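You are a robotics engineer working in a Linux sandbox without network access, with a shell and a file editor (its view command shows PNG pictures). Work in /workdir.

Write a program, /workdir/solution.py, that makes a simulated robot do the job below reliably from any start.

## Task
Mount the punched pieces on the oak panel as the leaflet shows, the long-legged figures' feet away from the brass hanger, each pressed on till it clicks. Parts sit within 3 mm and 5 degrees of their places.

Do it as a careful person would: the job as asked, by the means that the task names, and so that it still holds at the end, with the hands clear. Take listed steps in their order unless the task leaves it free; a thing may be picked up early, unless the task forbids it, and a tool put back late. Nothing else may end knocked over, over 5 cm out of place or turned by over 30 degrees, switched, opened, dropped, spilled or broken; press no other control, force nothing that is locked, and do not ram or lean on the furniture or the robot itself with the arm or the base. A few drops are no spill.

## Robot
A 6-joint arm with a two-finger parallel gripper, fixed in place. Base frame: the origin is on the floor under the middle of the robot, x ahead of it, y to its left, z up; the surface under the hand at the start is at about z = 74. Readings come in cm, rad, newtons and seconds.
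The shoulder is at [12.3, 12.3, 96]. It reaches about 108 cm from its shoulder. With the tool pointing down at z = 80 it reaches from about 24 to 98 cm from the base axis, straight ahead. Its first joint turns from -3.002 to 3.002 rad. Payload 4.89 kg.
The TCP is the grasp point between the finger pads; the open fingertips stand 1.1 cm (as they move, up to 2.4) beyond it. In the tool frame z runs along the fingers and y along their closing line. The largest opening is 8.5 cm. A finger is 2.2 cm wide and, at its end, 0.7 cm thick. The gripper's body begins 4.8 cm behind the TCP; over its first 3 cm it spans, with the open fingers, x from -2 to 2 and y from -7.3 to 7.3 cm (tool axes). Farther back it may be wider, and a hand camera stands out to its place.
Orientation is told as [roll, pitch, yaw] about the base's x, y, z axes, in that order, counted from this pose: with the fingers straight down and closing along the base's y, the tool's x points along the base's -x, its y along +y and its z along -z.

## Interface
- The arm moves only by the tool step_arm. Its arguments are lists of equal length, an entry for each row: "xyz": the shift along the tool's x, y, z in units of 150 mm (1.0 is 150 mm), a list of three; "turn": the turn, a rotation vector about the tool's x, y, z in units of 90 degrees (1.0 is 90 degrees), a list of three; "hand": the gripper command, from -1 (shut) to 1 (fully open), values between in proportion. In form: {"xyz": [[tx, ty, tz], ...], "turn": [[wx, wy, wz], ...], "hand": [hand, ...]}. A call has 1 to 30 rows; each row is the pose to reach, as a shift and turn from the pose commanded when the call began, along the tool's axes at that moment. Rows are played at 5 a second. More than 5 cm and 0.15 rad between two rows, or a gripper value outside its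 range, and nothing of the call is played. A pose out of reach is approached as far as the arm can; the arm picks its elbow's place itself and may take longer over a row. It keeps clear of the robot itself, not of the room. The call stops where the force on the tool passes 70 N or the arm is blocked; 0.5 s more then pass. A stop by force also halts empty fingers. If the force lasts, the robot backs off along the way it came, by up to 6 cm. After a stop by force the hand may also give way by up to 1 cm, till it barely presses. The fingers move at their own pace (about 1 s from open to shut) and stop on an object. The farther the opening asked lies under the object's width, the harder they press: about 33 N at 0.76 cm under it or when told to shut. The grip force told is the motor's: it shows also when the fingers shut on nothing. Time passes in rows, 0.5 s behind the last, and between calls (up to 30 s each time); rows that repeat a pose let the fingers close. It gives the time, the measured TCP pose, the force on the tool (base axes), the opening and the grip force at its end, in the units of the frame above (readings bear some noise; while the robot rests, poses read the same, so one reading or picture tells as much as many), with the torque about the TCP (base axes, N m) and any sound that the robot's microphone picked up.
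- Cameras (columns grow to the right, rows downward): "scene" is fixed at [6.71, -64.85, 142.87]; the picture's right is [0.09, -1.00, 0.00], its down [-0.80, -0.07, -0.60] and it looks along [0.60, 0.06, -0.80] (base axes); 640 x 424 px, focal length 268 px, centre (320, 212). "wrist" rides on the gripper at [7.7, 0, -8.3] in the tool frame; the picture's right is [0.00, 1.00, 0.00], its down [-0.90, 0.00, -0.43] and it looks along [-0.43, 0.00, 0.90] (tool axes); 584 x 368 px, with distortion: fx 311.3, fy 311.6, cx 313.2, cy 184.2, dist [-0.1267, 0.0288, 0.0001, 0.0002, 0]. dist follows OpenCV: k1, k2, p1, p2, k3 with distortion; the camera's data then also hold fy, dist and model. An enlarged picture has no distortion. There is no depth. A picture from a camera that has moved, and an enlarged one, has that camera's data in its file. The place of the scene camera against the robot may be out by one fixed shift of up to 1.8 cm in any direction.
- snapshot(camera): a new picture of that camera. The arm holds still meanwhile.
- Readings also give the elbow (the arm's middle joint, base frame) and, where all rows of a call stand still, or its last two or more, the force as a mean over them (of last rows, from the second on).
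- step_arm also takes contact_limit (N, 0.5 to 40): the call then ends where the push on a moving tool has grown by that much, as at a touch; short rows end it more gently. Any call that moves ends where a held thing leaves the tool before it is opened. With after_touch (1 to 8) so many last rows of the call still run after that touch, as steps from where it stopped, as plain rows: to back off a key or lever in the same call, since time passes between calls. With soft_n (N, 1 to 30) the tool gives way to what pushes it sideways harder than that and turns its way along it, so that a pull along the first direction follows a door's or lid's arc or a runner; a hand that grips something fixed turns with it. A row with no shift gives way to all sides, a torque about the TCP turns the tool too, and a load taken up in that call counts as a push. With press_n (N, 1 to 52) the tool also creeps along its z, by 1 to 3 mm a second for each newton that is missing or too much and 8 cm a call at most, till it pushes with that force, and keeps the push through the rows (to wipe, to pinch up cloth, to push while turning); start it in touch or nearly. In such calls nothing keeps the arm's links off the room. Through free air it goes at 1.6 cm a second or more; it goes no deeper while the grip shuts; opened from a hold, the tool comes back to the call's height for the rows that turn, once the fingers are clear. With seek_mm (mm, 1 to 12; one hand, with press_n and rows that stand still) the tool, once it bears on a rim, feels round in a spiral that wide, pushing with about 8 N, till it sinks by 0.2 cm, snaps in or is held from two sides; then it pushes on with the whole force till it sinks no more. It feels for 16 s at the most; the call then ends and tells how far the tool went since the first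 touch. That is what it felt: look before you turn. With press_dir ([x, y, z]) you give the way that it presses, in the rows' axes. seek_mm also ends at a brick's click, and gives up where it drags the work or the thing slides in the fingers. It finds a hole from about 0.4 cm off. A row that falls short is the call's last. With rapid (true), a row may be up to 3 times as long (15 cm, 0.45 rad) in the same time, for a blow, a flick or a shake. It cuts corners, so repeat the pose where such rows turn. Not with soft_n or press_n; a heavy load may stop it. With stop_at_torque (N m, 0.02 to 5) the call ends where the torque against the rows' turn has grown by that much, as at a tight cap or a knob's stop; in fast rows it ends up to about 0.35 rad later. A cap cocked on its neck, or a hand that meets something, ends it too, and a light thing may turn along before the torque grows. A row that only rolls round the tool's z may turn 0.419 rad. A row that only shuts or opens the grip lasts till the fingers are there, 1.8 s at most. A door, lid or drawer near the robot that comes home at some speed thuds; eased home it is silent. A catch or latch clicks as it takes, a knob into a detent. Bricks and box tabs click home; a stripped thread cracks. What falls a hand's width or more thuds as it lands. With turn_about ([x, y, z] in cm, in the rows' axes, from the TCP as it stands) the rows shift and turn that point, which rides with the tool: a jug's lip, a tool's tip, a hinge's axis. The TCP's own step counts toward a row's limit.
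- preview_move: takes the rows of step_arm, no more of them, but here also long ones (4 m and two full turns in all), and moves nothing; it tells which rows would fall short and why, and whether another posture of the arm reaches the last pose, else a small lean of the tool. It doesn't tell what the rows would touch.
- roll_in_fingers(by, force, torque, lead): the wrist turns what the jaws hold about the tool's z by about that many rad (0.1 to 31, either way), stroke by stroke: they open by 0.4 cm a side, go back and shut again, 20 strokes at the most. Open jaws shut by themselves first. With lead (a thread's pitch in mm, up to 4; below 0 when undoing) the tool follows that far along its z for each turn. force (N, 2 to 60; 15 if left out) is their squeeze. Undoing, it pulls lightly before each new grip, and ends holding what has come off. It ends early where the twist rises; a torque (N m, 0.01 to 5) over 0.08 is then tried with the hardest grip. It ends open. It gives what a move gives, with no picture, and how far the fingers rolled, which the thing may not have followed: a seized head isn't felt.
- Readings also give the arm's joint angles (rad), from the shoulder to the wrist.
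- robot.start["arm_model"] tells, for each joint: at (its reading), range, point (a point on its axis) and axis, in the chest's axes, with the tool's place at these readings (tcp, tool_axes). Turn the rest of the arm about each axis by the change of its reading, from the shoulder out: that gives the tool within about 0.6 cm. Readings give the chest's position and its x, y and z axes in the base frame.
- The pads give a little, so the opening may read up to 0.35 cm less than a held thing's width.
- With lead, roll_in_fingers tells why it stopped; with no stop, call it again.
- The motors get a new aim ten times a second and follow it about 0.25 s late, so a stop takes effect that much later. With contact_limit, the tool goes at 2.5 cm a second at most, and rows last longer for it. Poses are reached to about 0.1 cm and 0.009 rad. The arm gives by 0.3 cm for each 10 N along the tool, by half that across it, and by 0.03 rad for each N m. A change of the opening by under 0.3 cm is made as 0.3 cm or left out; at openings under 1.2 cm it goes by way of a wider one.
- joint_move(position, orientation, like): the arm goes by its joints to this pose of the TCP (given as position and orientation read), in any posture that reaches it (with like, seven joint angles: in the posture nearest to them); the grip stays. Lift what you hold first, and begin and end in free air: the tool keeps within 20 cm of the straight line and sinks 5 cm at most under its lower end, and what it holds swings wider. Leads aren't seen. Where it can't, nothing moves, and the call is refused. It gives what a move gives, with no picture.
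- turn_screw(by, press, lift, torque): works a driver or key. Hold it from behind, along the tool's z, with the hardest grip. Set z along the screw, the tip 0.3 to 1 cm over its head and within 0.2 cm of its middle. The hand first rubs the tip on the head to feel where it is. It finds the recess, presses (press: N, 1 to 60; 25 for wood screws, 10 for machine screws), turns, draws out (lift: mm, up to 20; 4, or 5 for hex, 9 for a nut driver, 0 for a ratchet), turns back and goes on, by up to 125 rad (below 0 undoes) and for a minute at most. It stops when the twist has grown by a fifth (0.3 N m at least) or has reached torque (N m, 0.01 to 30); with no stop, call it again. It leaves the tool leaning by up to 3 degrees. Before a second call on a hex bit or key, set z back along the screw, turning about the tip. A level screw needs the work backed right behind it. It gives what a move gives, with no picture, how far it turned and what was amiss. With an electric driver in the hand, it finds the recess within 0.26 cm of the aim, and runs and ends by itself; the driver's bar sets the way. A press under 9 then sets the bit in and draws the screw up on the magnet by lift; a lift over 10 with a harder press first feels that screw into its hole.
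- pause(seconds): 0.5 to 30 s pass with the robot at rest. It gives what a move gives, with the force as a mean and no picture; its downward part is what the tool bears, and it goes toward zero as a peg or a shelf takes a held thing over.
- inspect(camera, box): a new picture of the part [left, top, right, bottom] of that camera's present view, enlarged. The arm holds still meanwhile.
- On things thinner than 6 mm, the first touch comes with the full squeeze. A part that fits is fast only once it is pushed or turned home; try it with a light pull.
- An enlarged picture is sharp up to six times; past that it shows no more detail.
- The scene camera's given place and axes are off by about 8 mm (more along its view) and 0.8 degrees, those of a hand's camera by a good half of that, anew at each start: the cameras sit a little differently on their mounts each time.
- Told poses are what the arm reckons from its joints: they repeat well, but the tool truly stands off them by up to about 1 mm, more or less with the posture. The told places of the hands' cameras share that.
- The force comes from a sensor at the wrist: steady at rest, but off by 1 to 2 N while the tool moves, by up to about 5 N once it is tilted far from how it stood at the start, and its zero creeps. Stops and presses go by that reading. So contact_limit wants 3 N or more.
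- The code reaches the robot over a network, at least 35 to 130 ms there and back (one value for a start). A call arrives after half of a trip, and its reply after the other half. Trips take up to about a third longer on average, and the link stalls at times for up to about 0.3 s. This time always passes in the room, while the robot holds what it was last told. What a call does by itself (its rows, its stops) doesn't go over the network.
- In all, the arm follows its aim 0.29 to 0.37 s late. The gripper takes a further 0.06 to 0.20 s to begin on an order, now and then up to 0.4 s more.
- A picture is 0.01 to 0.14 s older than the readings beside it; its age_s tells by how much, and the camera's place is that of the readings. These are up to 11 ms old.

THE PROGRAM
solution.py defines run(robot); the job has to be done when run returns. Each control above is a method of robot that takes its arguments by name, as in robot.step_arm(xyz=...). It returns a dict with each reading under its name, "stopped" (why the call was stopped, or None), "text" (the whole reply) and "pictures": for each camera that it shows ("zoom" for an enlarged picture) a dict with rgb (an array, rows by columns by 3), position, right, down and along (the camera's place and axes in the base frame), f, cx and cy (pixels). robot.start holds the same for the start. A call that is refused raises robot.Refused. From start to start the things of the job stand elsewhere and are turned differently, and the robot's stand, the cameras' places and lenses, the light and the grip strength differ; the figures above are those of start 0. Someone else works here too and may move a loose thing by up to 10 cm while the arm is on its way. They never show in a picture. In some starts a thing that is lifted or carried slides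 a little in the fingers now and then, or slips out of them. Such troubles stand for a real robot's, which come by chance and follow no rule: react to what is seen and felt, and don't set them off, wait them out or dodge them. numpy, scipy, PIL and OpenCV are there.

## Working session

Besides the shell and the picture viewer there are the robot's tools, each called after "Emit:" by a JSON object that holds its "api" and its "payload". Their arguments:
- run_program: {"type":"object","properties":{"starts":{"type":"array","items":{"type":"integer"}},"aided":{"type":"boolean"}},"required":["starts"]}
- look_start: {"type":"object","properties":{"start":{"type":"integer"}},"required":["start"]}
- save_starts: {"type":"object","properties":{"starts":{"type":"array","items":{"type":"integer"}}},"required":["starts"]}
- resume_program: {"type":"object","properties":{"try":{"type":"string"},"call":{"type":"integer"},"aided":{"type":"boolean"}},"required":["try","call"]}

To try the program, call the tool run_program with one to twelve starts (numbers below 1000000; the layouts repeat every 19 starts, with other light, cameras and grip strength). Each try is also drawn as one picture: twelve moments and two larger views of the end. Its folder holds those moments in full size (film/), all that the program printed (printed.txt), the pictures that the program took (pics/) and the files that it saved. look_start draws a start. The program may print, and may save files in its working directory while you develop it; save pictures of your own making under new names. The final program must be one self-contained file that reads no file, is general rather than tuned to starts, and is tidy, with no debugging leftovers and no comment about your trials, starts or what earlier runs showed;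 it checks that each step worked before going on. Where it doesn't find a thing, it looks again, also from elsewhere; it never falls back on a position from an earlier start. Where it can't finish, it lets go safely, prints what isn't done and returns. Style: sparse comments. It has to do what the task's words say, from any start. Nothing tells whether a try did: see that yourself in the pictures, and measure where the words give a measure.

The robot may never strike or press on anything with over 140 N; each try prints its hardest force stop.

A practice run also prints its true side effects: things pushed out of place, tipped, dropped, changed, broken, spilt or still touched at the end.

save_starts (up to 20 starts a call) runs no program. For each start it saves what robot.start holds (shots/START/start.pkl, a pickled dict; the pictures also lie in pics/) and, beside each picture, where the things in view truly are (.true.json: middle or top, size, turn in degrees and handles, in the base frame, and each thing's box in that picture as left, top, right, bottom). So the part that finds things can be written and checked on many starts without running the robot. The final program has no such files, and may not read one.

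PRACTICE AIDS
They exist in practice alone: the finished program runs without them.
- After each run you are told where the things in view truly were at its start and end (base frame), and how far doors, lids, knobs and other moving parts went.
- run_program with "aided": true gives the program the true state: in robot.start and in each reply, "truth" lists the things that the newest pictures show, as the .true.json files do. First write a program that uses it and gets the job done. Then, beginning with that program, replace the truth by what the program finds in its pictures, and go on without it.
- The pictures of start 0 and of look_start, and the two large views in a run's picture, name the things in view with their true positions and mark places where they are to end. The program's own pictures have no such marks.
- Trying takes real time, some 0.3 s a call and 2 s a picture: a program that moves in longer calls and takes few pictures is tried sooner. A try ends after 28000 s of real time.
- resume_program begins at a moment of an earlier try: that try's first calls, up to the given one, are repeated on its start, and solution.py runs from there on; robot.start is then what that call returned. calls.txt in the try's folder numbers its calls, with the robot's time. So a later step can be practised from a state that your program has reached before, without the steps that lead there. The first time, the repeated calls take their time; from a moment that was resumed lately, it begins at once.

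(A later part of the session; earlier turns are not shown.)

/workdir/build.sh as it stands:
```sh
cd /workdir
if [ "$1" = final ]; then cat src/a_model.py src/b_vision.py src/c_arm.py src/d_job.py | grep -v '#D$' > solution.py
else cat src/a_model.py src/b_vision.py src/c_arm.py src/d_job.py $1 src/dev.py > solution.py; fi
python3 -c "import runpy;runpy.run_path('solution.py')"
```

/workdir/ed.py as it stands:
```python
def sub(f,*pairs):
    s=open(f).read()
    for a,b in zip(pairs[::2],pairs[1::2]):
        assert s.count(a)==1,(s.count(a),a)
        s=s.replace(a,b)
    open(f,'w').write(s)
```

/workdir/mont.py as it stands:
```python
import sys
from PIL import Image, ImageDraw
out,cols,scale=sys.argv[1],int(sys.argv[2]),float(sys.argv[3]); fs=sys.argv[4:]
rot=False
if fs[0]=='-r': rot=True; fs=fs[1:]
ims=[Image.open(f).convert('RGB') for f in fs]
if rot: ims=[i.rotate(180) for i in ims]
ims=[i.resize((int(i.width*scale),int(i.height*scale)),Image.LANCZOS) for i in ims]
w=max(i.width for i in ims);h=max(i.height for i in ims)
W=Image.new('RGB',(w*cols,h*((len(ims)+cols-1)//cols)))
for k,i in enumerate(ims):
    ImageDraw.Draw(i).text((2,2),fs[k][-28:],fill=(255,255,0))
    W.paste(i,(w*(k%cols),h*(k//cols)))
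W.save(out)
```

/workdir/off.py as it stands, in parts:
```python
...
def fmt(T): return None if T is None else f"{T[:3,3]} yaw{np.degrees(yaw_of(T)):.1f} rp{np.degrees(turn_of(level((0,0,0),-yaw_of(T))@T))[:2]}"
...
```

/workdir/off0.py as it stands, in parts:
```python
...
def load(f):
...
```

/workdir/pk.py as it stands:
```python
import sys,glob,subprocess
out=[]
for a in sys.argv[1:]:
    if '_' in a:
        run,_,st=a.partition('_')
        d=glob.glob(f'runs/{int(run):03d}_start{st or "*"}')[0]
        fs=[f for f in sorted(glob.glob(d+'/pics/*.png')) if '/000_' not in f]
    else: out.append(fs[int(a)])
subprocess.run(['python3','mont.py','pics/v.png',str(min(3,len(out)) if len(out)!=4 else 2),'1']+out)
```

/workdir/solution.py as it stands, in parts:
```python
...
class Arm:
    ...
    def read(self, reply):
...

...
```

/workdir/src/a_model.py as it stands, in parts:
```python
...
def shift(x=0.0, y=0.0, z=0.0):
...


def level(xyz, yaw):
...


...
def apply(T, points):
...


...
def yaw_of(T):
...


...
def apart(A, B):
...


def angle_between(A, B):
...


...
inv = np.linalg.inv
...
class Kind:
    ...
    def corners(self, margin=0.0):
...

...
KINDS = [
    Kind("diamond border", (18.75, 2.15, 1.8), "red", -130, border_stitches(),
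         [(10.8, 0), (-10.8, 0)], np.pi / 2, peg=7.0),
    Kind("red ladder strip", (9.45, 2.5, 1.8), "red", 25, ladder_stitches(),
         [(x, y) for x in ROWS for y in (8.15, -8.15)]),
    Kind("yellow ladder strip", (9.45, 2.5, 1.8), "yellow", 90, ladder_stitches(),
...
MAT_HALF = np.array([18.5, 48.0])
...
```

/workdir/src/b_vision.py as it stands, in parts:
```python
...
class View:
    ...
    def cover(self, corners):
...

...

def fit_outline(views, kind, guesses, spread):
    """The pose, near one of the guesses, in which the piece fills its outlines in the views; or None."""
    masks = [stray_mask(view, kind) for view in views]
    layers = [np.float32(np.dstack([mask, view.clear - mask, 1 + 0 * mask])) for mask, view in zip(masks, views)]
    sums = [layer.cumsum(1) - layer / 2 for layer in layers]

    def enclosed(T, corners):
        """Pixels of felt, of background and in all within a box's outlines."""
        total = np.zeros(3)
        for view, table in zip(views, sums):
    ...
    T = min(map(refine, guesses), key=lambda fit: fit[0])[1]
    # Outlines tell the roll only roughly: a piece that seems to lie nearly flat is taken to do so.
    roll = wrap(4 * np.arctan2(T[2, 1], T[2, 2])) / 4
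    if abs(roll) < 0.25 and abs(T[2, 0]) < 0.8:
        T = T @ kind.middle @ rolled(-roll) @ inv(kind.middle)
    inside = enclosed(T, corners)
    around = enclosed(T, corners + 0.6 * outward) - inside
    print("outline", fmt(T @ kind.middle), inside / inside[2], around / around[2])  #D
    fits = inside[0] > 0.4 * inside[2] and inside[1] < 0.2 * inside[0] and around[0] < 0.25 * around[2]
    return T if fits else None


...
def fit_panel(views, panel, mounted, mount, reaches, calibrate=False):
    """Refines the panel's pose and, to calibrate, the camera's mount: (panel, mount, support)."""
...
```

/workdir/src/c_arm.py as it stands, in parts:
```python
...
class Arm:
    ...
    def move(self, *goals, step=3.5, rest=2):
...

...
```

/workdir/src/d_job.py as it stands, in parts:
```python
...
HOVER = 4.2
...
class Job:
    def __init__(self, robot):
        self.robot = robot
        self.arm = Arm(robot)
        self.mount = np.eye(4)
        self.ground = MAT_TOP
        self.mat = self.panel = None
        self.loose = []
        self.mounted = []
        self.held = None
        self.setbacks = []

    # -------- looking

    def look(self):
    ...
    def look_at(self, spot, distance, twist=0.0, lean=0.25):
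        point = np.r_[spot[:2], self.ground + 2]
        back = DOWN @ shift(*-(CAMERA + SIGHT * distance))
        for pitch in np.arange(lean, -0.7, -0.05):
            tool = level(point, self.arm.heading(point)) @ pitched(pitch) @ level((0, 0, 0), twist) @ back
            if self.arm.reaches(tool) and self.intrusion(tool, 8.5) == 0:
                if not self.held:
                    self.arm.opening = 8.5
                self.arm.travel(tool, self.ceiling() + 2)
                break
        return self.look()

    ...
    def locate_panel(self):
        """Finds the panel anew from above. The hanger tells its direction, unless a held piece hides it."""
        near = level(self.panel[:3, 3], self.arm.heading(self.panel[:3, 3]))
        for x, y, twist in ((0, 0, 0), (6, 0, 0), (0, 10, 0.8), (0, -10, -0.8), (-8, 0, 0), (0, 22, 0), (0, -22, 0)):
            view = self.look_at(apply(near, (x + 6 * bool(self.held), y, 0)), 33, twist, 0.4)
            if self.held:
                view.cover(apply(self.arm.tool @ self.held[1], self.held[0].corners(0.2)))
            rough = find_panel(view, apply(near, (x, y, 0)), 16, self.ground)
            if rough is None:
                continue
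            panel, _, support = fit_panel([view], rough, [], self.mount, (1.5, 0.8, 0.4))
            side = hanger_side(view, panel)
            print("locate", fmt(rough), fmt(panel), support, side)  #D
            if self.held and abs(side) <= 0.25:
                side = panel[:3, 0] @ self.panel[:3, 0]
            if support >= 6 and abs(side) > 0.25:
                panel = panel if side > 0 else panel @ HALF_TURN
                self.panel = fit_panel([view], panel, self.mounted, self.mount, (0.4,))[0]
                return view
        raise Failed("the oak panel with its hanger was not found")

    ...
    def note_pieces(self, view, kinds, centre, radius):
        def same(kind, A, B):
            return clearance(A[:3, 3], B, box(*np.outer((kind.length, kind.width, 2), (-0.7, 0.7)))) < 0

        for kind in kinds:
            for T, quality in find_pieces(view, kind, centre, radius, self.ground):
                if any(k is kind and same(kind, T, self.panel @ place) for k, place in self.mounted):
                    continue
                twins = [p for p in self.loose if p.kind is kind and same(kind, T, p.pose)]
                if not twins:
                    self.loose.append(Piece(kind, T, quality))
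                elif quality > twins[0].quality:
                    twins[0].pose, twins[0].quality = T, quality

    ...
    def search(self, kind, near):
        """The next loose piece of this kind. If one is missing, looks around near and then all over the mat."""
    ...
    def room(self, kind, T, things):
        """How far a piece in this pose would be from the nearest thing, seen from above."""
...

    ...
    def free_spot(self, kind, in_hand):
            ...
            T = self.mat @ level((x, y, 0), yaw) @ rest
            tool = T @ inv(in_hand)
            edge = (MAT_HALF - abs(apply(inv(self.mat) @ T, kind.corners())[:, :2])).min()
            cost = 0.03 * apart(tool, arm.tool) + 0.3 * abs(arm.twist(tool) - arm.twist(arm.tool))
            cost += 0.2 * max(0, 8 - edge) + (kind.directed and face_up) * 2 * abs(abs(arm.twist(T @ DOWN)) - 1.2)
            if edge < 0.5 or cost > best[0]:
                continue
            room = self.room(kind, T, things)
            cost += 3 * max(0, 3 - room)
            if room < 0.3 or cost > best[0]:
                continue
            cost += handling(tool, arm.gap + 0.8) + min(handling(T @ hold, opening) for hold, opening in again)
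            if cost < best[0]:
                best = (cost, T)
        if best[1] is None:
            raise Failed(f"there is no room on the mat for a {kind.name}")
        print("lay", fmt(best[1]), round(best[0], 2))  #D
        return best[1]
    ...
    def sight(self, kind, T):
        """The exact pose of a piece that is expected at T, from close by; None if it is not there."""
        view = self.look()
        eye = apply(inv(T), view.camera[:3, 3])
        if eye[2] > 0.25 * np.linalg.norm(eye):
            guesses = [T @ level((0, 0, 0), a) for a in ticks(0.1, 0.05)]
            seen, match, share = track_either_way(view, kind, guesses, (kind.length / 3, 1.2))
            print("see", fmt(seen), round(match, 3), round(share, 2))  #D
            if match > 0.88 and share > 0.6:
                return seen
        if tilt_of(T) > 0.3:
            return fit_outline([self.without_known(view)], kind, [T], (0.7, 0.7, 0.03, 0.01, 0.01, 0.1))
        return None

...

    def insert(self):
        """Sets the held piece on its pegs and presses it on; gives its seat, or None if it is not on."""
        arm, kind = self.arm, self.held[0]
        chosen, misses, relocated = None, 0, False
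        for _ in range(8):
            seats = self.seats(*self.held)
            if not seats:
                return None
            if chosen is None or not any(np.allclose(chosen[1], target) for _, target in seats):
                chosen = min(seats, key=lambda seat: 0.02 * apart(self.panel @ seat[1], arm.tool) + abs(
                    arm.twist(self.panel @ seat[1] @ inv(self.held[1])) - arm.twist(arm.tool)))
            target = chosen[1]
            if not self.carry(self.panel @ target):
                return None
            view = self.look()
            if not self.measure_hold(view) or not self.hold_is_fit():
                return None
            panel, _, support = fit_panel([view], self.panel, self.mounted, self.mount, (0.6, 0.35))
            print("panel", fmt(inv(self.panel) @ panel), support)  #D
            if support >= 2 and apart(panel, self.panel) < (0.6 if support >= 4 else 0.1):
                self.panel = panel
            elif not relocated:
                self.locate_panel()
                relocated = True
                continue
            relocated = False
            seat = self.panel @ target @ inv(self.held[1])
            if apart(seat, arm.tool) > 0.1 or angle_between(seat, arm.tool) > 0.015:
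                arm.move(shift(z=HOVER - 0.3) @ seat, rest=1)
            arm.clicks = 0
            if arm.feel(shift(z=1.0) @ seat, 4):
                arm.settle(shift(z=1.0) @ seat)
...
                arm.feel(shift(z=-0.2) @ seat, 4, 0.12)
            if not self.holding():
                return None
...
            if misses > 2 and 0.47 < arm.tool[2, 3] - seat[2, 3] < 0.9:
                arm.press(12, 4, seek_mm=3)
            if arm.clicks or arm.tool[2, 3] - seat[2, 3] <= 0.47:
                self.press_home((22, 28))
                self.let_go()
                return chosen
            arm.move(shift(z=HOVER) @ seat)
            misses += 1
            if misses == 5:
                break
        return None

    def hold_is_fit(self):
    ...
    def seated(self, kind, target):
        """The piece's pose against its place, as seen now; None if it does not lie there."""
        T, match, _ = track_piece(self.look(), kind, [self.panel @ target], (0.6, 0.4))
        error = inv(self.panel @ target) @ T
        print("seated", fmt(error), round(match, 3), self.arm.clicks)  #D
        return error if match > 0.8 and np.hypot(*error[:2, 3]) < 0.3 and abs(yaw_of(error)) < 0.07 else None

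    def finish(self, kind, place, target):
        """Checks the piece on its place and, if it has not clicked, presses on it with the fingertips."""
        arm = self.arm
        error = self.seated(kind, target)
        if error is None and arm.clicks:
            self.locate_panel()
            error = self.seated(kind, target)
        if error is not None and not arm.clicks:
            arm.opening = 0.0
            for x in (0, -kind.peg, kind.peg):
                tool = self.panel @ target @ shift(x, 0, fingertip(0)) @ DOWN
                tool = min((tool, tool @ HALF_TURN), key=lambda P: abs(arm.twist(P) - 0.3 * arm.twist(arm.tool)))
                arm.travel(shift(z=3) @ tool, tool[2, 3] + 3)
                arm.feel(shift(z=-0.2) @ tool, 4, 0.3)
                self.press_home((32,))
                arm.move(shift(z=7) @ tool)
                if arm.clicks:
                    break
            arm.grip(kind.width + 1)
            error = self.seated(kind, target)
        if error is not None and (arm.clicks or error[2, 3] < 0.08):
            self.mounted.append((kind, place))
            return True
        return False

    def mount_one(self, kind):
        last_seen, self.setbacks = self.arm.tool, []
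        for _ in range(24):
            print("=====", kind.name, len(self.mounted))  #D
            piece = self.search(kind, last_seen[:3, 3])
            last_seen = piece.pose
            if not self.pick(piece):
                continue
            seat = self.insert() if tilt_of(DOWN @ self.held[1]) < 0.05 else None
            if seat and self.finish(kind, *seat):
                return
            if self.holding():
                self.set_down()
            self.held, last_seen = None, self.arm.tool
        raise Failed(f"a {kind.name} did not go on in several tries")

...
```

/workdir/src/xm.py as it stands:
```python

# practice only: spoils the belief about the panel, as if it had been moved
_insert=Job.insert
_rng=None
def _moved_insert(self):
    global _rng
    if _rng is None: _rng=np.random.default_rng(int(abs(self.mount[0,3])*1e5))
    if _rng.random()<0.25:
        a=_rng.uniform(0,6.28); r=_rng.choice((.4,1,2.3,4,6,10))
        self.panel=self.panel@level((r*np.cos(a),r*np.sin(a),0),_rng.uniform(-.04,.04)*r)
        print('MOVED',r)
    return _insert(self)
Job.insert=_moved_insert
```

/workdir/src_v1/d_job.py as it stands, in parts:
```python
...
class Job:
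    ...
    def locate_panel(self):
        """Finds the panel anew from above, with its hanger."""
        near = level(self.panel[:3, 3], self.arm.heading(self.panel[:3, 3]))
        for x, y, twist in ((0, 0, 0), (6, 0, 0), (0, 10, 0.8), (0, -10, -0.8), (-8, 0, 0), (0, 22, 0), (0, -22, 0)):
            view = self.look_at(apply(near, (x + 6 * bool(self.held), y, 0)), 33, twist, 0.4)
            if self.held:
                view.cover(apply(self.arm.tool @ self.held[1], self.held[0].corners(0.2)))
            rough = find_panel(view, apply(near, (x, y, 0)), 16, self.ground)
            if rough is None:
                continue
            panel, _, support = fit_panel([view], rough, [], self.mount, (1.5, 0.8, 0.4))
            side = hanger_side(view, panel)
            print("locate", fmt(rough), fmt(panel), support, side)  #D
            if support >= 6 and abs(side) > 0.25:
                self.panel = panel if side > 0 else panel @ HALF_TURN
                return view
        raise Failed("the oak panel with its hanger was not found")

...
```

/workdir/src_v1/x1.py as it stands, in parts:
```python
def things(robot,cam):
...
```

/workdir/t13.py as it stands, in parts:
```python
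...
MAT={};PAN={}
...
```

```bash
cd /workdir && python3 - <<'E'
from ed import sub
sub('src/d_job.py',
'''        self.setbacks = []

    # -------- looking''','''        self.setbacks = []
        self.doubt = 0.0  # how far the panel may be from where it was last seen

    # -------- looking''',
'''        """Finds the panel anew from above. The hanger tells its direction, unless a held piece hides it."""''',
'''        """Finds the panel anew from above, with its hanger."""''',
'''            view = self.look_at(apply(near, (x + 6 * bool(self.held), y, 0)), 33, twist, 0.4)
            if self.held:
                view.cover(apply(self.arm.tool @ self.held[1], self.held[0].corners(0.2)))
''','''            view = self.look_at(apply(near, (x, y, 0)), 33, twist, 0.4)
''',
'''            if self.held and abs(side) <= 0.25:
                side = panel[:3, 0] @ self.panel[:3, 0]
''','',
'''self.mounted, self.mount, (0.4,))[0]
''','''self.mounted, self.mount, (0.4,))[0]
                self.doubt = 0.0
''',
'''                if not self.held:
                    self.arm.opening = 8.5
''','''                self.arm.opening = 8.5
''',
'''                if any(k is kind and same(kind, T, self.panel @ place) for k, place in self.mounted):
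                    continue
''','''                x, _, z = apply(inv(self.mat), T[:3, 3])
                on_leaflet = x > MAT_HALF[0] + 2 and z > kind.height + 2
                if on_leaflet or any(k is kind and same(kind, T, self.panel @ place) for k, place in self.mounted):
                    continue
''',
'''            cost += 3 * max(0, 3 - room)
''','''            cost += 3 * max(0, 3 - room) + 0.5 * max(0, self.doubt - self.room(kind, T, things[:1]))
''',
'''    def insert(self):''','''    def track_panel(self, view):
        """Follows small shifts of the panel; False if too little of it shows where it was."""
        panel, _, support = fit_panel([view], self.panel, self.mounted, self.mount, (0.6, 0.35))
        print("panel", fmt(inv(self.panel) @ panel), support)  #D
        unmoved = apart(panel, self.panel) < 0.25 and angle_between(panel, self.panel) < 0.01
        if support < (2 if unmoved else 9):
            return False
        self.panel = panel
        return True

    def insert(self, panel_just_found):''',
'''        chosen, misses, relocated = None, 0, False
        for _ in range(8):
''','''        chosen = None
        for misses in range(5):
''',
'''            panel, _, support = fit_panel([view], self.panel, self.mounted, self.mount, (0.6, 0.35))
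            print("panel", fmt(inv(self.panel) @ panel), support)  #D
            if support >= 2 and apart(panel, self.panel) < (0.6 if support >= 4 else 0.1):
                self.panel = panel
            elif not relocated:
                self.locate_panel()
                relocated = True
                continue
            relocated = False
''','''            if not self.track_panel(view) and not panel_just_found:
                self.doubt = 10.0
                return None
''',
'''            arm.move(shift(z=HOVER) @ seat)
            misses += 1
            if misses == 5:
                break
        return None
''','''            arm.move(shift(z=HOVER) @ seat)
        self.doubt = 5.0
        return None
''',
'''        return error if match > 0.8 and np.hypot(*error[:2, 3]) < 0.3 and abs(yaw_of(error)) < 0.07 else None
''','''        there = np.hypot(*error[:2, 3]) < 0.3 and error[2, 3] > -0.4 and abs(yaw_of(error)) < 0.07
        return error if match > 0.8 and there else None
''',
'''        if error is None and arm.clicks:
''','''        if error is None or not arm.clicks:
''',
'''        last_seen, self.setbacks = self.arm.tool, []
''','''        last_seen, panel_just_found, self.setbacks = self.arm.tool, False, []
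''',
'''            piece = self.search(kind, last_seen[:3, 3])
''','''            if self.doubt:
                self.locate_panel()
                panel_just_found = True
            piece = self.search(kind, last_seen[:3, 3])
''',
'self.insert() if','self.insert(panel_just_found) if')
sub('src/b_vision.py',
'''    fits = inside[0] > 0.4 * inside[2] and inside[1] < 0.2 * inside[0] and around[0] < 0.25 * around[2]
    return T if fits else None
''','''    filled = inside[0] > 0.4 * inside[2] and inside[1] < 0.2 * inside[0]
    return T if filled and around[0] < clutter * around[2] else None
''',
'''def fit_outline(views, kind, guesses, spread):
    """The pose, near one of the guesses, in which the piece fills its outlines in the views; or None."""''',
'''def fit_outline(views, kind, guesses, spread, clutter=0.28):
    """The pose, near one of the guesses, in which the piece fills its outlines in the views; or None."""''')
sub('src/d_job.py','(0.7, 0.7, 0.03, 0.01, 0.01, 0.1))','(0.7, 0.7, 0.03, 0.01, 0.01, 0.1), clutter=0.45)')
sub('src/xm.py','def _moved_insert(self):','def _moved_insert(self,f):','_insert(self)\n','_insert(self,f)\n','if _rng.random()<0.25:','if not f and _rng.random()<0.25:')
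E
grep -h '^seated' runs/01[5-7]_*/log.txt runs/02[123]_*/log.txt | awk '$NF==0'; grep -l '^seated.* 0$' runs/01[5-7]_*/log.txt runs/02[123]_*/log.txt; grep -n 'def insert' -A45 src/d_job.py
```

```text
seated [ 0.01 -0.01  0.12] yaw-0.1 rp[-0.21  0.17] 0.996 0
seated [0.   0.01 0.13] yaw-0.4 rp[-0.16 -0.24] 0.995 0
seated [-0.02 -0.03  0.16] yaw0.0 rp[0.31 0.19] 0.994 0
seated [ 0.21 -0.72  0.44] yaw1.2 rp[21.7  -0.56] 0.999 0
seated [ 0.01  0.04 -1.6 ] yaw-0.1 rp[-0.19  0.08] 0.998 0
seated [-0.   -0.03 -1.63] yaw-0.1 rp[-0.77  0.01] 0.998 0
seated [ 0.02 -0.01  0.17] yaw0.1 rp[0.05 0.2 ] 0.989 0
runs/015_start14/log.txt
runs/017_start37/log.txt
runs/023_start81/log.txt
runs/023_start83/log.txt
runs/023_start87/log.txt
runs/023_start89/log.txt
456:    def insert(self, panel_just_found):
457-        """Sets the held piece on its pegs and presses it on; gives its seat, or None if it is not on."""
458-        arm, kind = self.arm, self.held[0]
459-        chosen = None
460-        for misses in range(5):
461-            seats = self.seats(*self.held)
462-            if not seats:
463-                return None
464-            if chosen is None or not any(np.allclose(chosen[1], target) for _, target in seats):
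465-                chosen = min(seats, key=lambda seat: 0.02 * apart(self.panel @ seat[1], arm.tool) + abs(
466-                    arm.twist(self.panel @ seat[1] @ inv(self.held[1])) - arm.twist(arm.tool)))
467-            target = chosen[1]
468-            if not self.carry(self.panel @ target):
469-                return None
470-            view = self.look()
471-            if not self.measure_hold(view) or not self.hold_is_fit():
472-                return None
473-            if not self.track_panel(view) and not panel_just_found:
474-                self.doubt = 10.0
475-                return None
476-            seat = self.panel @ target @ inv(self.held[1])
477-            if apart(seat, arm.tool) > 0.1 or angle_between(seat, arm.tool) > 0.015:
478-                arm.move(shift(z=HOVER - 0.3) @ seat, rest=1)
479-            arm.clicks = 0
480-            if arm.feel(shift(z=1.0) @ seat, 4):
481-                arm.settle(shift(z=1.0) @ seat)
482-                print("near", fmt(inv(self.panel @ target) @ arm.tool @ self.held[1]))  #D
483-                arm.feel(shift(z=-0.2) @ seat, 4, 0.12)
484-            if not self.holding():
485-                return None
486-            print("touch", fmt(inv(self.panel @ target) @ arm.tool @ self.held[1]))  #D
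487-            if misses > 2 and 0.47 < arm.tool[2, 3] - seat[2, 3] < 0.9:
488-                arm.press(12, 4, seek_mm=3)
489-            if arm.clicks or arm.tool[2, 3] - seat[2, 3] <= 0.47:
490-                self.press_home((22, 28))
491-                self.let_go()
492-                return chosen
493-            arm.move(shift(z=HOVER) @ seat)
494-        self.doubt = 5.0
495-        return None
496-
497-    def hold_is_fit(self):
498-        """Whether the fingers sit so that the piece can go onto its pegs between its neighbours."""
499-        kind, in_hand = self.held
500-        tips = apply(inv(in_hand), box((-1.1, 1.1), (0,), (fingertip(kind.width),)))
501-        return (tilt_of(DOWN @ in_hand) < 0.25 and abs(tips[:, 0].mean()) < kind.peg + 0.3
```

```bash
cd /workdir && sh build.sh src/xm.py
```

```text
(no output)
```

Emit:
{"api": "run_program", "payload": {"starts": [81,83,87,88,90,91], "aided": true}}

```text
start 81: the program ran to its end; ended at 603 s after 271 calls; force stops 0; side effects: none; picture: runs/024_start81/film.png
truly, at the start (base frame, cm): oak panel middle [52.3, -32.2, 75.7], turned -135.0 degrees; diamond border middle [63.0, -0.6, 75.5], turned -135.0 degrees; diamond border middle [23.1, -37.3, 75.5], turned 30.0 degrees; red ladder strip middle [39.2, -15.6, 75.3], turned 136.0 degrees; red ladder strip middle [93.6, -11.6, 75.5], turned 133.0 degrees; red ladder strip middle [31.3, -45.7, 75.5], turned -34.0 degrees; red ladder strip middle [44.9, -49.8, 75.5], turned 105.0 degrees; yellow ladder strip middle [75.8, -5.3, 75.5], turned -139.0 degrees; yellow ladder strip middle [31.3, -71.9, 75.5], turned 3.0 degrees; horned figure block middle [67.1, -10.9, 76.3], turned 128.0 degrees; horned figure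 block middle [39.3, -58.0, 76.3], turned 45.0 degrees; long-legged figure block middle [81.9, -17.4, 76.1], turned 126.0 degrees; long-legged figure block middle [16.0, -53.4, 76.1], turned 120.0 degrees; teal project board middle [51.1, -31.1, 74.3], turned -135.0 degrees; panel leaflet middle [78.0, -48.2, 87.3], turned -137.0 degrees
truly, at the end (base frame, cm): oak panel middle [52.3, -32.2, 75.7], turned -135.0 degrees; diamond border middle [43.8, -23.8, 77.1], turned -135.0 degrees; diamond border middle [59.2, -39.0, 77.1], turned 45.0 degrees; red ladder strip middle [42.3, -33.8, 77.1], turned 46.0 degrees; red ladder strip middle [60.6, -29.0, 77.1], turned 45.0 degrees; red ladder strip middle [53.8, -22.2, 77.1], turned 46.0 degrees; red ladder strip middle [49.2, -40.6, 77.1], turned 46.0 degrees; yellow ladder strip middle [54.9, -34.8, 77.1], turned -135.0 degrees; yellow ladder strip middle [48.0, -28.0, 77.1], turned 46.0 degrees; horned figure block middle [57.8, -31.9, 77.9], turned -135.0 degrees; horned figure block middle [52.0, -37.7, 77.9], turned -134.0 degrees; long-legged figure block middle [45.2, -30.9, 77.7], turned -135.0 degrees; long-legged figure block middle [50.9, -25.1, 77.7], turned -134.0 degrees; teal project board middle [51.1, -31.1, 74.3], turned -135.0 degrees; panel leaflet middle [78.0, -48.2, 87.3], turned -137.0 degrees
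All twelve pieces are mounted. tries 12 snaps 12 lay 0
real 727 cpu 117 pics 82

start 83: the program ran to its end; ended at 462 s after 245 calls; force stops 0; side effects: none; picture: runs/024_start83/film.png
truly, at the start (base frame, cm): oak panel middle [58.3, -19.3, 75.7], turned -135.0 degrees; diamond border middle [70.9, 7.7, 75.5], turned -8.0 degrees; diamond border middle [38.4, -27.9, 75.5], turned 115.0 degrees; red ladder strip middle [66.7, -1.9, 75.5], turned 47.0 degrees; red ladder strip middle [101.6, 3.4, 75.5], turned 37.0 degrees; red ladder strip middle [26.3, -32.5, 75.5], turned 109.0 degrees; red ladder strip middle [54.4, -39.5, 75.5], turned 6.0 degrees; yellow ladder strip middle [85.8, 12.7, 75.5], turned 2.0 degrees; yellow ladder strip middle [19.8, -44.4, 75.5], turned -94.0 degrees; horned figure block middle [77.1, -12.9, 76.3], turned -173.0 degrees; horned figure block middle [45.2, -45.0, 76.3], turned 45.0 degrees; long-legged figure block middle [85.7, -5.2, 76.1], turned 132.0 degrees; long-legged figure block middle [38.7, -49.9, 76.1], turned 40.0 degrees; teal project board middle [57.1, -18.1, 74.3], turned -135.0 degrees
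truly, at the end (base frame, cm): oak panel middle [58.3, -19.3, 75.7], turned -135.0 degrees; diamond border middle [65.1, -26.1, 77.1], turned 45.0 degrees; diamond border middle [49.8, -10.9, 77.1], turned -135.0 degrees; red ladder strip middle [59.8, -9.3, 77.1], turned 45.0 degrees; red ladder strip middle [66.7, -16.1, 77.1], turned 45.0 degrees; red ladder strip middle [48.3, -20.9, 77.1], turned -135.0 degrees; red ladder strip middle [55.2, -27.7, 77.1], turned 45.0 degrees; yellow ladder strip middle [60.9, -21.9, 77.1], turned 45.0 degrees; yellow ladder strip middle [54.0, -15.1, 77.1], turned 45.0 degrees; horned figure block middle [63.8, -19.0, 77.9], turned -135.0 degrees; horned figure block middle [58.0, -24.8, 77.9], turned -135.0 degrees; long-legged figure block middle [56.9, -12.2, 77.7], turned -135.0 degrees; long-legged figure block middle [51.2, -18.0, 77.7], turned -135.0 degrees; teal project board middle [57.2, -18.1, 74.3], turned -135.0 degrees; panel leaflet middle [84.9, -39.1, 87.3], turned -125.0 degrees
All twelve pieces are mounted. tries 14 snaps 12 lay 1
real 589 cpu 49 pics 65

start 87: the program ran to its end; ended at 456 s after 243 calls; force stops 0; side effects: none; picture: runs/024_start87/film.png
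truly, at the start (base frame, cm): oak panel middle [58.5, -26.0, 75.7], turned -135.0 degrees; diamond border middle [73.8, 8.8, 75.5], turned 46.0 degrees; diamond border middle [22.3, -38.3, 75.5], turned 50.0 degrees; red ladder strip middle [93.5, -6.4, 75.5], turned -148.0 degrees; red ladder strip middle [76.8, -21.7, 75.5], turned -162.0 degrees; red ladder strip middle [33.8, -65.3, 75.5], turned -138.0 degrees; red ladder strip middle [50.4, -44.2, 75.5], turned -111.0 degrees; yellow ladder strip middle [68.6, -7.2, 75.5], turned -14.0 degrees; yellow ladder strip middle [44.2, -38.7, 75.5], turned -42.0 degrees; horned figure block middle [86.1, 6.6, 76.3], turned 55.0 degrees; horned figure block middle [45.4, -62.4, 76.3], turned 97.0 degrees; long-legged figure block middle [90.2, -13.9, 76.1], turned -122.0 degrees; long-legged figure block middle [33.0, -49.3, 76.1], turned 137.0 degrees; teal project board middle [57.3, -24.8, 74.3], turned -135.0 degrees
truly, at the end (base frame, cm): oak panel middle [58.5, -26.0, 75.7], turned -135.0 degrees; diamond border middle [50.1, -17.5, 77.1], turned 45.0 degrees; diamond border middle [65.3, -32.8, 77.1], turned 45.0 degrees; red ladder strip middle [60.1, -16.0, 77.1], turned -135.0 degrees; red ladder strip middle [66.9, -22.9, 77.1], turned -135.0 degrees; red ladder strip middle [48.5, -27.5, 77.1], turned -135.0 degrees; red ladder strip middle [55.3, -34.4, 77.1], turned -135.0 degrees; yellow ladder strip middle [61.1, -28.6, 77.1], turned 45.0 degrees; yellow ladder strip middle [54.3, -21.8, 77.1], turned 45.0 degrees; horned figure block middle [64.0, -25.7, 77.9], turned -135.0 degrees; horned figure block middle [58.2, -31.5, 77.9], turned -135.0 degrees; long-legged figure block middle [57.2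, -18.9, 77.7], turned -135.0 degrees; long-legged figure block middle [51.4, -24.7, 77.7], turned -135.0 degrees; teal project board middle [57.4, -24.8, 74.3], turned -135.0 degrees; panel leaflet middle [79.7, -51.2, 87.3], turned -146.0 degrees
All twelve pieces are mounted. tries 14 snaps 12 lay 2
real 554 cpu 48 pics 66

start 88: the program ran to its end; ended at 645 s after 313 calls; force stops 0; side effects: none; picture: runs/024_start88/film.png
truly, at the start (base frame, cm): oak panel middle [62.4, -21.7, 75.7], turned -50.0 degrees; diamond border middle [76.4, 5.6, 75.5], turned -135.0 degrees; diamond border middle [27.7, -39.5, 75.5], turned -126.0 degrees; red ladder strip middle [74.8, 11.3, 75.5], turned 146.0 degrees; red ladder strip middle [107.7, -8.3, 75.5], turned 103.0 degrees; red ladder strip middle [67.4, -40.9, 75.5], turned 162.0 degrees; red ladder strip middle [45.0, -36.8, 75.5], turned 164.0 degrees; yellow ladder strip middle [94.5, 3.9, 75.5], turned -29.0 degrees; yellow ladder strip middle [53.0, -62.8, 75.5], turned -126.0 degrees; horned figure block middle [81.4, -3.6, 76.3], turned -133.0 degrees; horned figure block middle [52.4, -51.7, 76.3], turned 45.0 degrees; long-legged figure block middle [93.9, -15.6, 76.1], turned -18.0 degrees; long-legged figure block middle [30.7, -55.4, 76.1], turned -151.0 degrees; teal project board middle [64.4, -24.8, 74.3], turned -135.0 degrees
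truly, at the end (base frame, cm): oak panel middle [62.4, -21.8, 75.7], turned -50.0 degrees; diamond border middle [69.8, -15.5, 77.1], turned 130.0 degrees; diamond border middle [53.3, -29.5, 77.1], turned -50.0 degrees; red ladder strip middle [52.6, -19.4, 77.1], turned 130.0 degrees; red ladder strip middle [60.0, -13.1, 77.1], turned 130.0 degrees; red ladder strip middle [70.5, -25.6, 77.1], turned 131.0 degrees; red ladder strip middle [63.1, -31.8, 77.1], turned 130.0 degrees; yellow ladder strip middle [57.9, -25.6, 77.1], turned -50.0 degrees; yellow ladder strip middle [65.2, -19.4, 77.1], turned -50.0 degrees; horned figure block middle [62.6, -16.3, 77.9], turned -50.0 degrees; horned figure block middle [67.9, -22.5, 77.9], turned -50.0 degrees; long-legged figure block middle [60.5, -28.7, 77.7], turned -49.0 degrees; long-legged figure block middle [55.2, -22.5, 77.7], turned -50.0 degrees; teal project board middle [64.4, -24.8, 74.3], turned -135.0 degrees; panel leaflet middle [83.1, -51.4, 87.3], turned -134.0 degrees
All twelve pieces are mounted. tries 16 snaps 12 lay 3
real 741 cpu 92 pics 93

start 90: the program ran to its end; ended at 574 s after 300 calls; force stops 0; side effects: none; picture: runs/024_start90/film.png
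truly, at the start (base frame, cm): oak panel middle [37.6, -34.2, 75.7], turned -130.0 degrees; diamond border middle [55.5, -1.2, 75.5], turned -135.0 degrees; diamond border middle [6.4, -40.9, 75.2], turned -136.0 degrees; red ladder strip middle [62.0, -25.4, 75.5], turned 17.0 degrees; red ladder strip middle [87.0, -8.7, 75.5], turned 19.0 degrees; red ladder strip middle [25.8, -73.4, 75.5], turned -145.0 degrees; red ladder strip middle [18.8, -46.0, 75.5], turned -14.0 degrees; yellow ladder strip middle [57.8, -10.4, 75.5], turned 3.0 degrees; yellow ladder strip middle [26.0, -61.1, 75.5], turned -141.0 degrees; horned figure block middle [78.2, 0.0, 76.3], turned 34.0 degrees; horned figure block middle [31.2, -58.4, 76.3], turned 45.0 degrees; long-legged figure block middle [72.5, -18.7, 76.1], turned -45.0 degrees; long-legged figure block middle [18.5, -65.6, 76.1], turned -55.0 degrees; teal project board middle [43.3, -31.6, 74.3], turned -135.0 degrees
truly, at the end (base frame, cm): oak panel middle [37.5, -34.2, 75.7], turned -130.0 degrees; diamond border middle [45.0, -40.4, 77.1], turned -130.0 degrees; diamond border middle [28.3, -26.6, 77.1], turned -130.0 degrees; red ladder strip middle [38.1, -24.1, 77.1], turned 50.0 degrees; red ladder strip middle [35.2, -42.9, 77.1], turned 50.0 degrees; red ladder strip middle [27.7, -36.7, 77.1], turned -130.0 degrees; red ladder strip middle [45.6, -30.3, 77.1], turned 50.0 degrees; yellow ladder strip middle [40.4, -36.6, 77.1], turned 50.0 degrees; yellow ladder strip middle [32.9, -30.4, 77.1], turned -129.0 degrees; horned figure block middle [43.0, -33.4, 77.9], turned -130.0 degrees; horned figure block middle [37.8, -39.7, 77.9], turned -129.0 degrees; long-legged figure block middle [35.5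, -27.3, 77.7], turned -129.0 degrees; long-legged figure block middle [30.3, -33.6, 77.7], turned -130.0 degrees; teal project board middle [43.4, -31.6, 74.3], turned -135.0 degrees; panel leaflet middle [70.3, -52.5, 87.3], turned -141.0 degrees
All twelve pieces are mounted. tries 15 snaps 12 lay 2
real 715 cpu 75 pics 85

start 91: the program ran to its end; ended at 491 s after 259 calls; force stops 0; side effects: none; picture: runs/024_start91/film.png
truly, at the start (base frame, cm): oak panel middle [51.4, -33.1, 75.7], turned -135.0 degrees; diamond border middle [55.9, -11.5, 75.5], turned -27.0 degrees; diamond border middle [14.8, -50.3, 75.5], turned -141.0 degrees; red ladder strip middle [85.4, -20.4, 75.5], turned -144.0 degrees; red ladder strip middle [59.8, 2.3, 75.5], turned -42.0 degrees; red ladder strip middle [28.6, -44.3, 75.5], turned -143.0 degrees; red ladder strip middle [42.8, -48.6, 75.5], turned -74.0 degrees; yellow ladder strip middle [87.8, -5.3, 75.5], turned -52.0 degrees; yellow ladder strip middle [37.3, -70.5, 75.5], turned 33.0 degrees; horned figure block middle [67.5, -6.0, 76.3], turned 161.0 degrees; horned figure block middle [46.7, -55.5, 76.3], turned 136.0 degrees; long-legged figure block middle [70.8, -24.8, 76.1], turned -143.0 degrees; long-legged figure block middle [23.8, -56.0, 76.1], turned -86.0 degrees
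truly, at the end (base frame, cm): oak panel middle [51.4, -33.1, 75.7], turned -135.0 degrees; diamond border middle [58.3, -39.9, 77.1], turned -135.0 degrees; diamond border middle [43.0, -24.6, 77.1], turned -135.0 degrees; red ladder strip middle [59.8, -29.9, 77.1], turned -135.0 degrees; red ladder strip middle [48.3, -41.4, 77.1], turned -135.0 degrees; red ladder strip middle [41.4, -34.6, 77.1], turned -135.0 degrees; red ladder strip middle [53.0, -23.1, 77.1], turned -135.0 degrees; yellow ladder strip middle [47.2, -28.8, 77.1], turned -135.0 degrees; yellow ladder strip middle [54.0, -35.7, 77.1], turned 45.0 degrees; horned figure block middle [51.2, -38.6, 77.9], turned -135.0 degrees; horned figure block middle [56.9, -32.8, 77.9], turned -135.0 degrees; long-legged figure block middle [50.1, -26.0, 77.7], turned -135.0 degrees; long-legged figure block middle [44.3, -31.7, 77.7], turned -135.0 degrees; teal project board middle [50.3, -31.9, 74.3], turned -135.0 degrees; panel leaflet middle [74.9, -57.1, 87.3], turned -145.0 degrees
All twelve pieces are mounted. tries 14 snaps 12 lay 2
real 626 cpu 54 pics 75
```

```bash
cd /workdir && ls runs | tail -7 && for d in runs/024_*; do echo $d moved $(grep -c ^MOVED $d/log.txt) locate $(grep -c ^locate $d/log.txt) touches $(grep -c ^touch $d/log.txt) strays $(grep -c ^stray $d/log.txt) loose $(grep -c ^loose $d/log.txt) slips $(grep -c 'held thing left' $d/log.txt); done; grep '^loose\|^=====\|^known' runs/024_start81/log.txt | uniq | cut -c1-100 | head -30
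```

```text
023_start89
024_start81
024_start83
024_start87
024_start88
024_start90
024_start91
runs/024_start81 moved 3 locate 2 touches 13 strays 5 loose 11 slips 0
runs/024_start83 moved 1 locate 1 touches 15 strays 0 loose 12 slips 0
runs/024_start87 moved 5 locate 3 touches 12 strays 0 loose 12 slips 0
runs/024_start88 moved 4 locate 3 touches 12 strays 4 loose 11 slips 0
runs/024_start90 moved 1 locate 3 touches 16 strays 2 loose 11 slips 0
runs/024_start91 moved 3 locate 3 touches 12 strays 1 loose 11 slips 0
loose diamond border [ 23.09 -37.17  76.53] yaw30.4 rp[ 1.69 -0.36] 1.0
loose diamond border [63.01 -0.43 76.52] yaw45.5 rp[1.18 0.11] 1.0
loose red ladder strip [ 31.4  -45.61  76.52] yaw56.3 rp[-0.04 -0.04] 0.98
loose horned figure block [ 67.23 -10.77  78.22] yaw-141.7 rp[-0.07 -0.17] 1.0
loose red ladder strip [ 44.93 -49.67  76.53] yaw14.8 rp[-0.27  0.19] 0.96
loose yellow ladder strip [ 31.41 -71.96  76.22] yaw93.2 rp[0.15 0.79] 0.98
loose horned figure block [ 39.33 -57.91  78.16] yaw135.5 rp[-0.06  0.12] 1.0
loose long-legged figure block [ 15.97 -53.29  77.77] yaw-149.7 rp[-0.26 -0.65] 1.0
loose long-legged figure block [ 81.91 -17.18  77.92] yaw-144.3 rp[-0.04 -0.38] 1.0
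loose red ladder strip [ 93.75 -11.45  76.46] yaw43.6 rp[ 0.83 -0.42] 0.97
loose yellow ladder strip [75.89 -5.13 76.48] yaw131.4 rp[2.12 0.58] 0.99
===== diamond border 0
===== diamond border 1
===== red ladder strip 2
known [ 31.4  -45.61  76.52] yaw56.3 rp[-0.04 -0.04] 0.98
known [ 44.89 -49.79  76.42] yaw14.6 rp[-0.28  0.36] 0.97
known [ 93.75 -11.45  76.46] yaw43.6 rp[ 0.83 -0.42] 0.97
known [ 31.4  -45.61  76.52] yaw56.3 rp[-0.04 -0.04] 0.98
known [ 44.9  -49.79  76.45] yaw14.6 rp[-0.05  0.42] 0.97
known [ 93.75 -11.45  76.46] yaw43.6 rp[ 0.83 -0.42] 0.97
known [ 31.42 -45.64  76.58] yaw56.3 rp[ 0.07 -0.  ] 0.98
known [ 44.9  -49.79  76.45] yaw14.6 rp[-0.05  0.42] 0.97
known [ 93.75 -11.45  76.46] yaw43.6 rp[ 0.83 -0.42] 0.97
known [ 31.42 -45.64  76.58] yaw56.3 rp[ 0.07 -0.  ] 0.98
known [ 44.9  -49.79  76.45] yaw14.6 rp[-0.05  0.42] 0.97
known [ 93.75 -11.45  76.46] yaw43.6 rp[ 0.83 -0.42] 0.97
known [ 31.42 -45.64  76.58] yaw56.3 rp[ 0.07 -0.  ] 0.98
known [ 44.9  -49.79  76.45] yaw14.6 rp[-0.05  0.42] 0.97
known [ 93.75 -11.45  76.46] yaw43.6 rp[ 0.83 -0.42] 0.97
known [ 31.42 -45.64  76.58] yaw56.3 rp[ 0.07 -0.  ] 0.98
```

```bash
cd /workdir && sh build.sh final && wc -l solution.py && awk 'length>120{print FILENAME":"FNR": "length}' solution.py; grep -n 'print\|fmt\|open(\|truth\|#' solution.py | cut -c1-140; python3 -m pyflakes solution.py 2>&1 | head; python3 - <<'E'
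import ast,re
s=open('solution.py').read(); t=ast.parse(s)
for n in ast.walk(t):
    if isinstance(n,(ast.FunctionDef,ast.ClassDef)) and len(re.findall(r'\b'+n.name+r'\b',s))<2: print('unused',n.name)
for w in set(re.findall(r'\b[A-Z][A-Z_]{2,}\b',s)):
    if len(re.findall(r'\b'+w+r'\b',s))<2 and 'cv2.'+w not in s: print('once',w)
E
```

```text
1293 solution.py
solution.py:452: 123
solution.py:921: 121
solution.py:963: 123
15:# ---------------------------------------------------------------- geometry
97:# ---------------------------------------------------------------- the kit
100:# The figures' stitches: one word of 30 bits for each row, from the foot end to the head end.
200:# ---------------------------------------------------------------- the hand
229:# ---------------------------------------------------------------- seeing
361:            # So near, the hand's shadow lies on the piece.
474:    # Outlines tell the roll only roughly: a piece that seems to lie nearly flat is taken to do so.
622:# ---------------------------------------------------------------- moving
732:# ---------------------------------------------------------------- the job
749:        self.doubt = 0.0  # how far the panel may be from where it was last seen
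751:    # -------- looking
898:    # -------- planning
955:        # A border is held off its middle, so that the camera sees one of its ends.
1019:    # -------- handling
1099:            # Leaning sideways, the upper finger gets a hold only with the lower one right down on the mat.
1290:        print(f"Stopped: {trouble}.")
1293:    print(f"Not mounted: {', '.join(missing)}." if missing else "All twelve pieces are mounted.")
python3.13: No module named pyflakes
unused run
once TCP
```

```bash
cd /workdir && cat > t18.py <<'E'
exec(open('t13.py').read().split("if __name__")[0])
import re
for d in sorted(glob.glob('runs/02[1-4]_start*')):
    run,st=int(d[5:8]),int(d.split('start')[1])
    txt=open(d+'/log.txt').read()
    L=[l for l in txt.split('\n') if l.startswith('loose')]
    P=pickle.load(open(d+'/pics.pkl','rb'))
    T={}
    for p in P[:8]:
        for t in p[-1] or []:
            if any(t['name']==k.name for k in KINDS): T[(t['name'],round(t['centre'][0]/2),round(t['centre'][1]/2))]=t
    found=[(l,np.array([float(x) for x in re.findall(r'-?\d+\.?\d*',l.split('[')[1])][:2])) for l in L]
    mat=level(MAT[st%19],-np.pi/4)
    miss=[(t['name'][:6],t['centre'],apply(inv(mat),t['centre'])[:2].round()) for t in T.values() if not any(t['name'] in l and np.linalg.norm(x-t['centre'][:2])<2 for l,x in found)]
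    if miss or len(L)!=12: print(run,st,'layout',st%19,len(L),len(T),miss)
E
python3 t18.py; python3 pk.py 24_81 0 4 6 24_88 0 6 7
```

```text
21 31 layout 12 13 12 []
21 46 layout 8 12 12 [('diamon', [38.4, -37.9, 75.5], array([-14., -21.]))]
22 21 layout 2 13 12 []
22 51 layout 13 13 12 []
23 80 layout 4 13 12 []
23 81 layout 5 11 12 [('red la', [39.2, -15.6, 75.3], array([-19.,   3.]))]
23 82 layout 6 11 12 [('red la', [89.8, -19.2, 75.4], array([19., 42.]))]
23 86 layout 10 11 12 [('red la', [99.2, -7.7, 75.5], array([17., 37.]))]
23 88 layout 12 11 12 [('red la', [107.7, -8.3, 75.5], array([19., 42.]))]
23 89 layout 13 11 12 [('yellow', [67.4, 4.8, 75.4], array([-19.,  23.]))]
24 81 layout 5 11 12 [('red la', [39.2, -15.6, 75.3], array([-19.,   3.]))]
24 88 layout 12 11 12 [('red la', [107.7, -8.3, 75.5], array([19., 42.]))]
24 90 layout 14 11 12 [('red la', [25.8, -73.4, 75.5], array([ 17., -42.]))]
24 91 layout 15 11 12 [('yellow', [37.3, -70.5, 75.5], array([ 18., -36.]))]
```

View /workdir/pics/v.png

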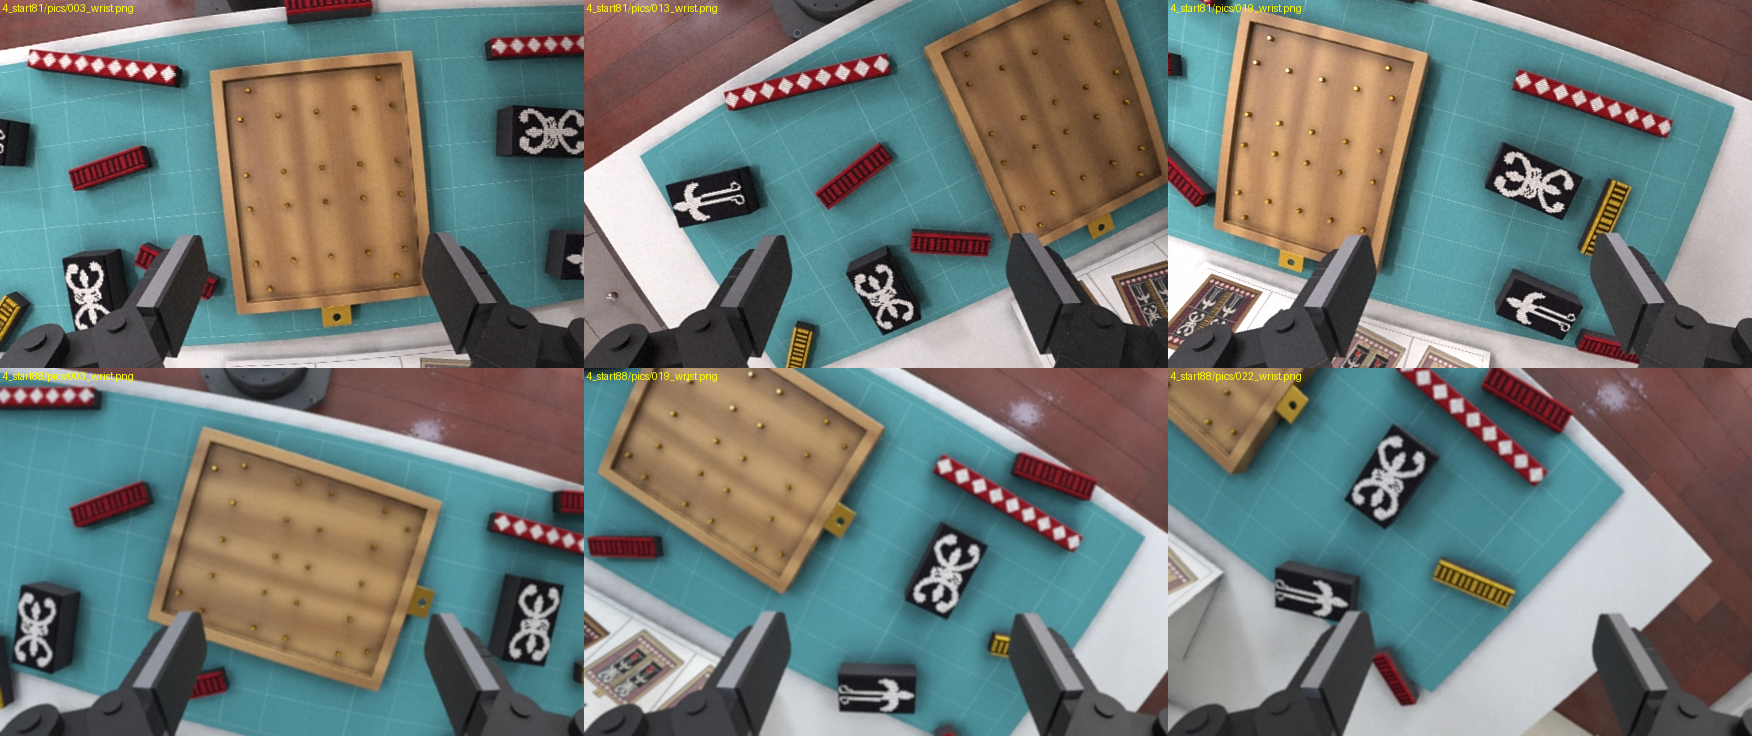

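```bash
cd /workdir && cat >> t18.py <<'E'
    for l,x in found:
        if not any(t['name'] in l and np.linalg.norm(x-t['centre'][:2])<2 for t in T.values()): print('   EXTRA',l[6:],apply(inv(mat),[*x,0])[:2].round())
E
python3 t18.py | grep -B1 EXTRA | cut -c1-160; sed -n '452p;921p;963p' solution.py
```

```text
21 31 layout 12 13 12 []
   EXTRA diamond border [73.79  2.04 79.06] yaw46.2 rp[1.41 5.56] 0.69 [-12.  26.]
21 46 layout 8 12 12 [('diamon', [38.4, -37.9, 75.5], array([-14., -21.]))]
   EXTRA diamond border [ 37.43 -39.87  76.49] yaw71.6 rp[1.93 0.53] 0.88 [-14. -24.]
22 21 layout 2 13 12 []
   EXTRA diamond border [66.97  8.22 78.45] yaw47.0 rp[3.2  4.42] 0.64 [-12.  26.]
22 51 layout 13 13 12 []
   EXTRA diamond border [74.19  2.18 78.54] yaw46.3 rp[1.95 4.54] 0.66 [-12.  26.]
23 80 layout 4 13 12 []
   EXTRA diamond border [57.93 10.79 78.55] yaw52.9 rp[1.21 4.6 ] 0.66 [-15.  31.]
            total += abs(edges[:, 0, 1] @ cv2.remap(table, at, None, cv2.INTER_LINEAR, None, cv2.BORDER_REPLICATE).mean(1))
        return max(0.0, np.minimum(x - MAT_HALF[0] - 2 - 0.5 * np.minimum(z, 27), np.minimum(36 - abs(y), 29 - z)).max())
            for quarter, flip, offset, style in itertools.product(range(1 if face_up else 4), (0, np.pi), offsets, styles):
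```

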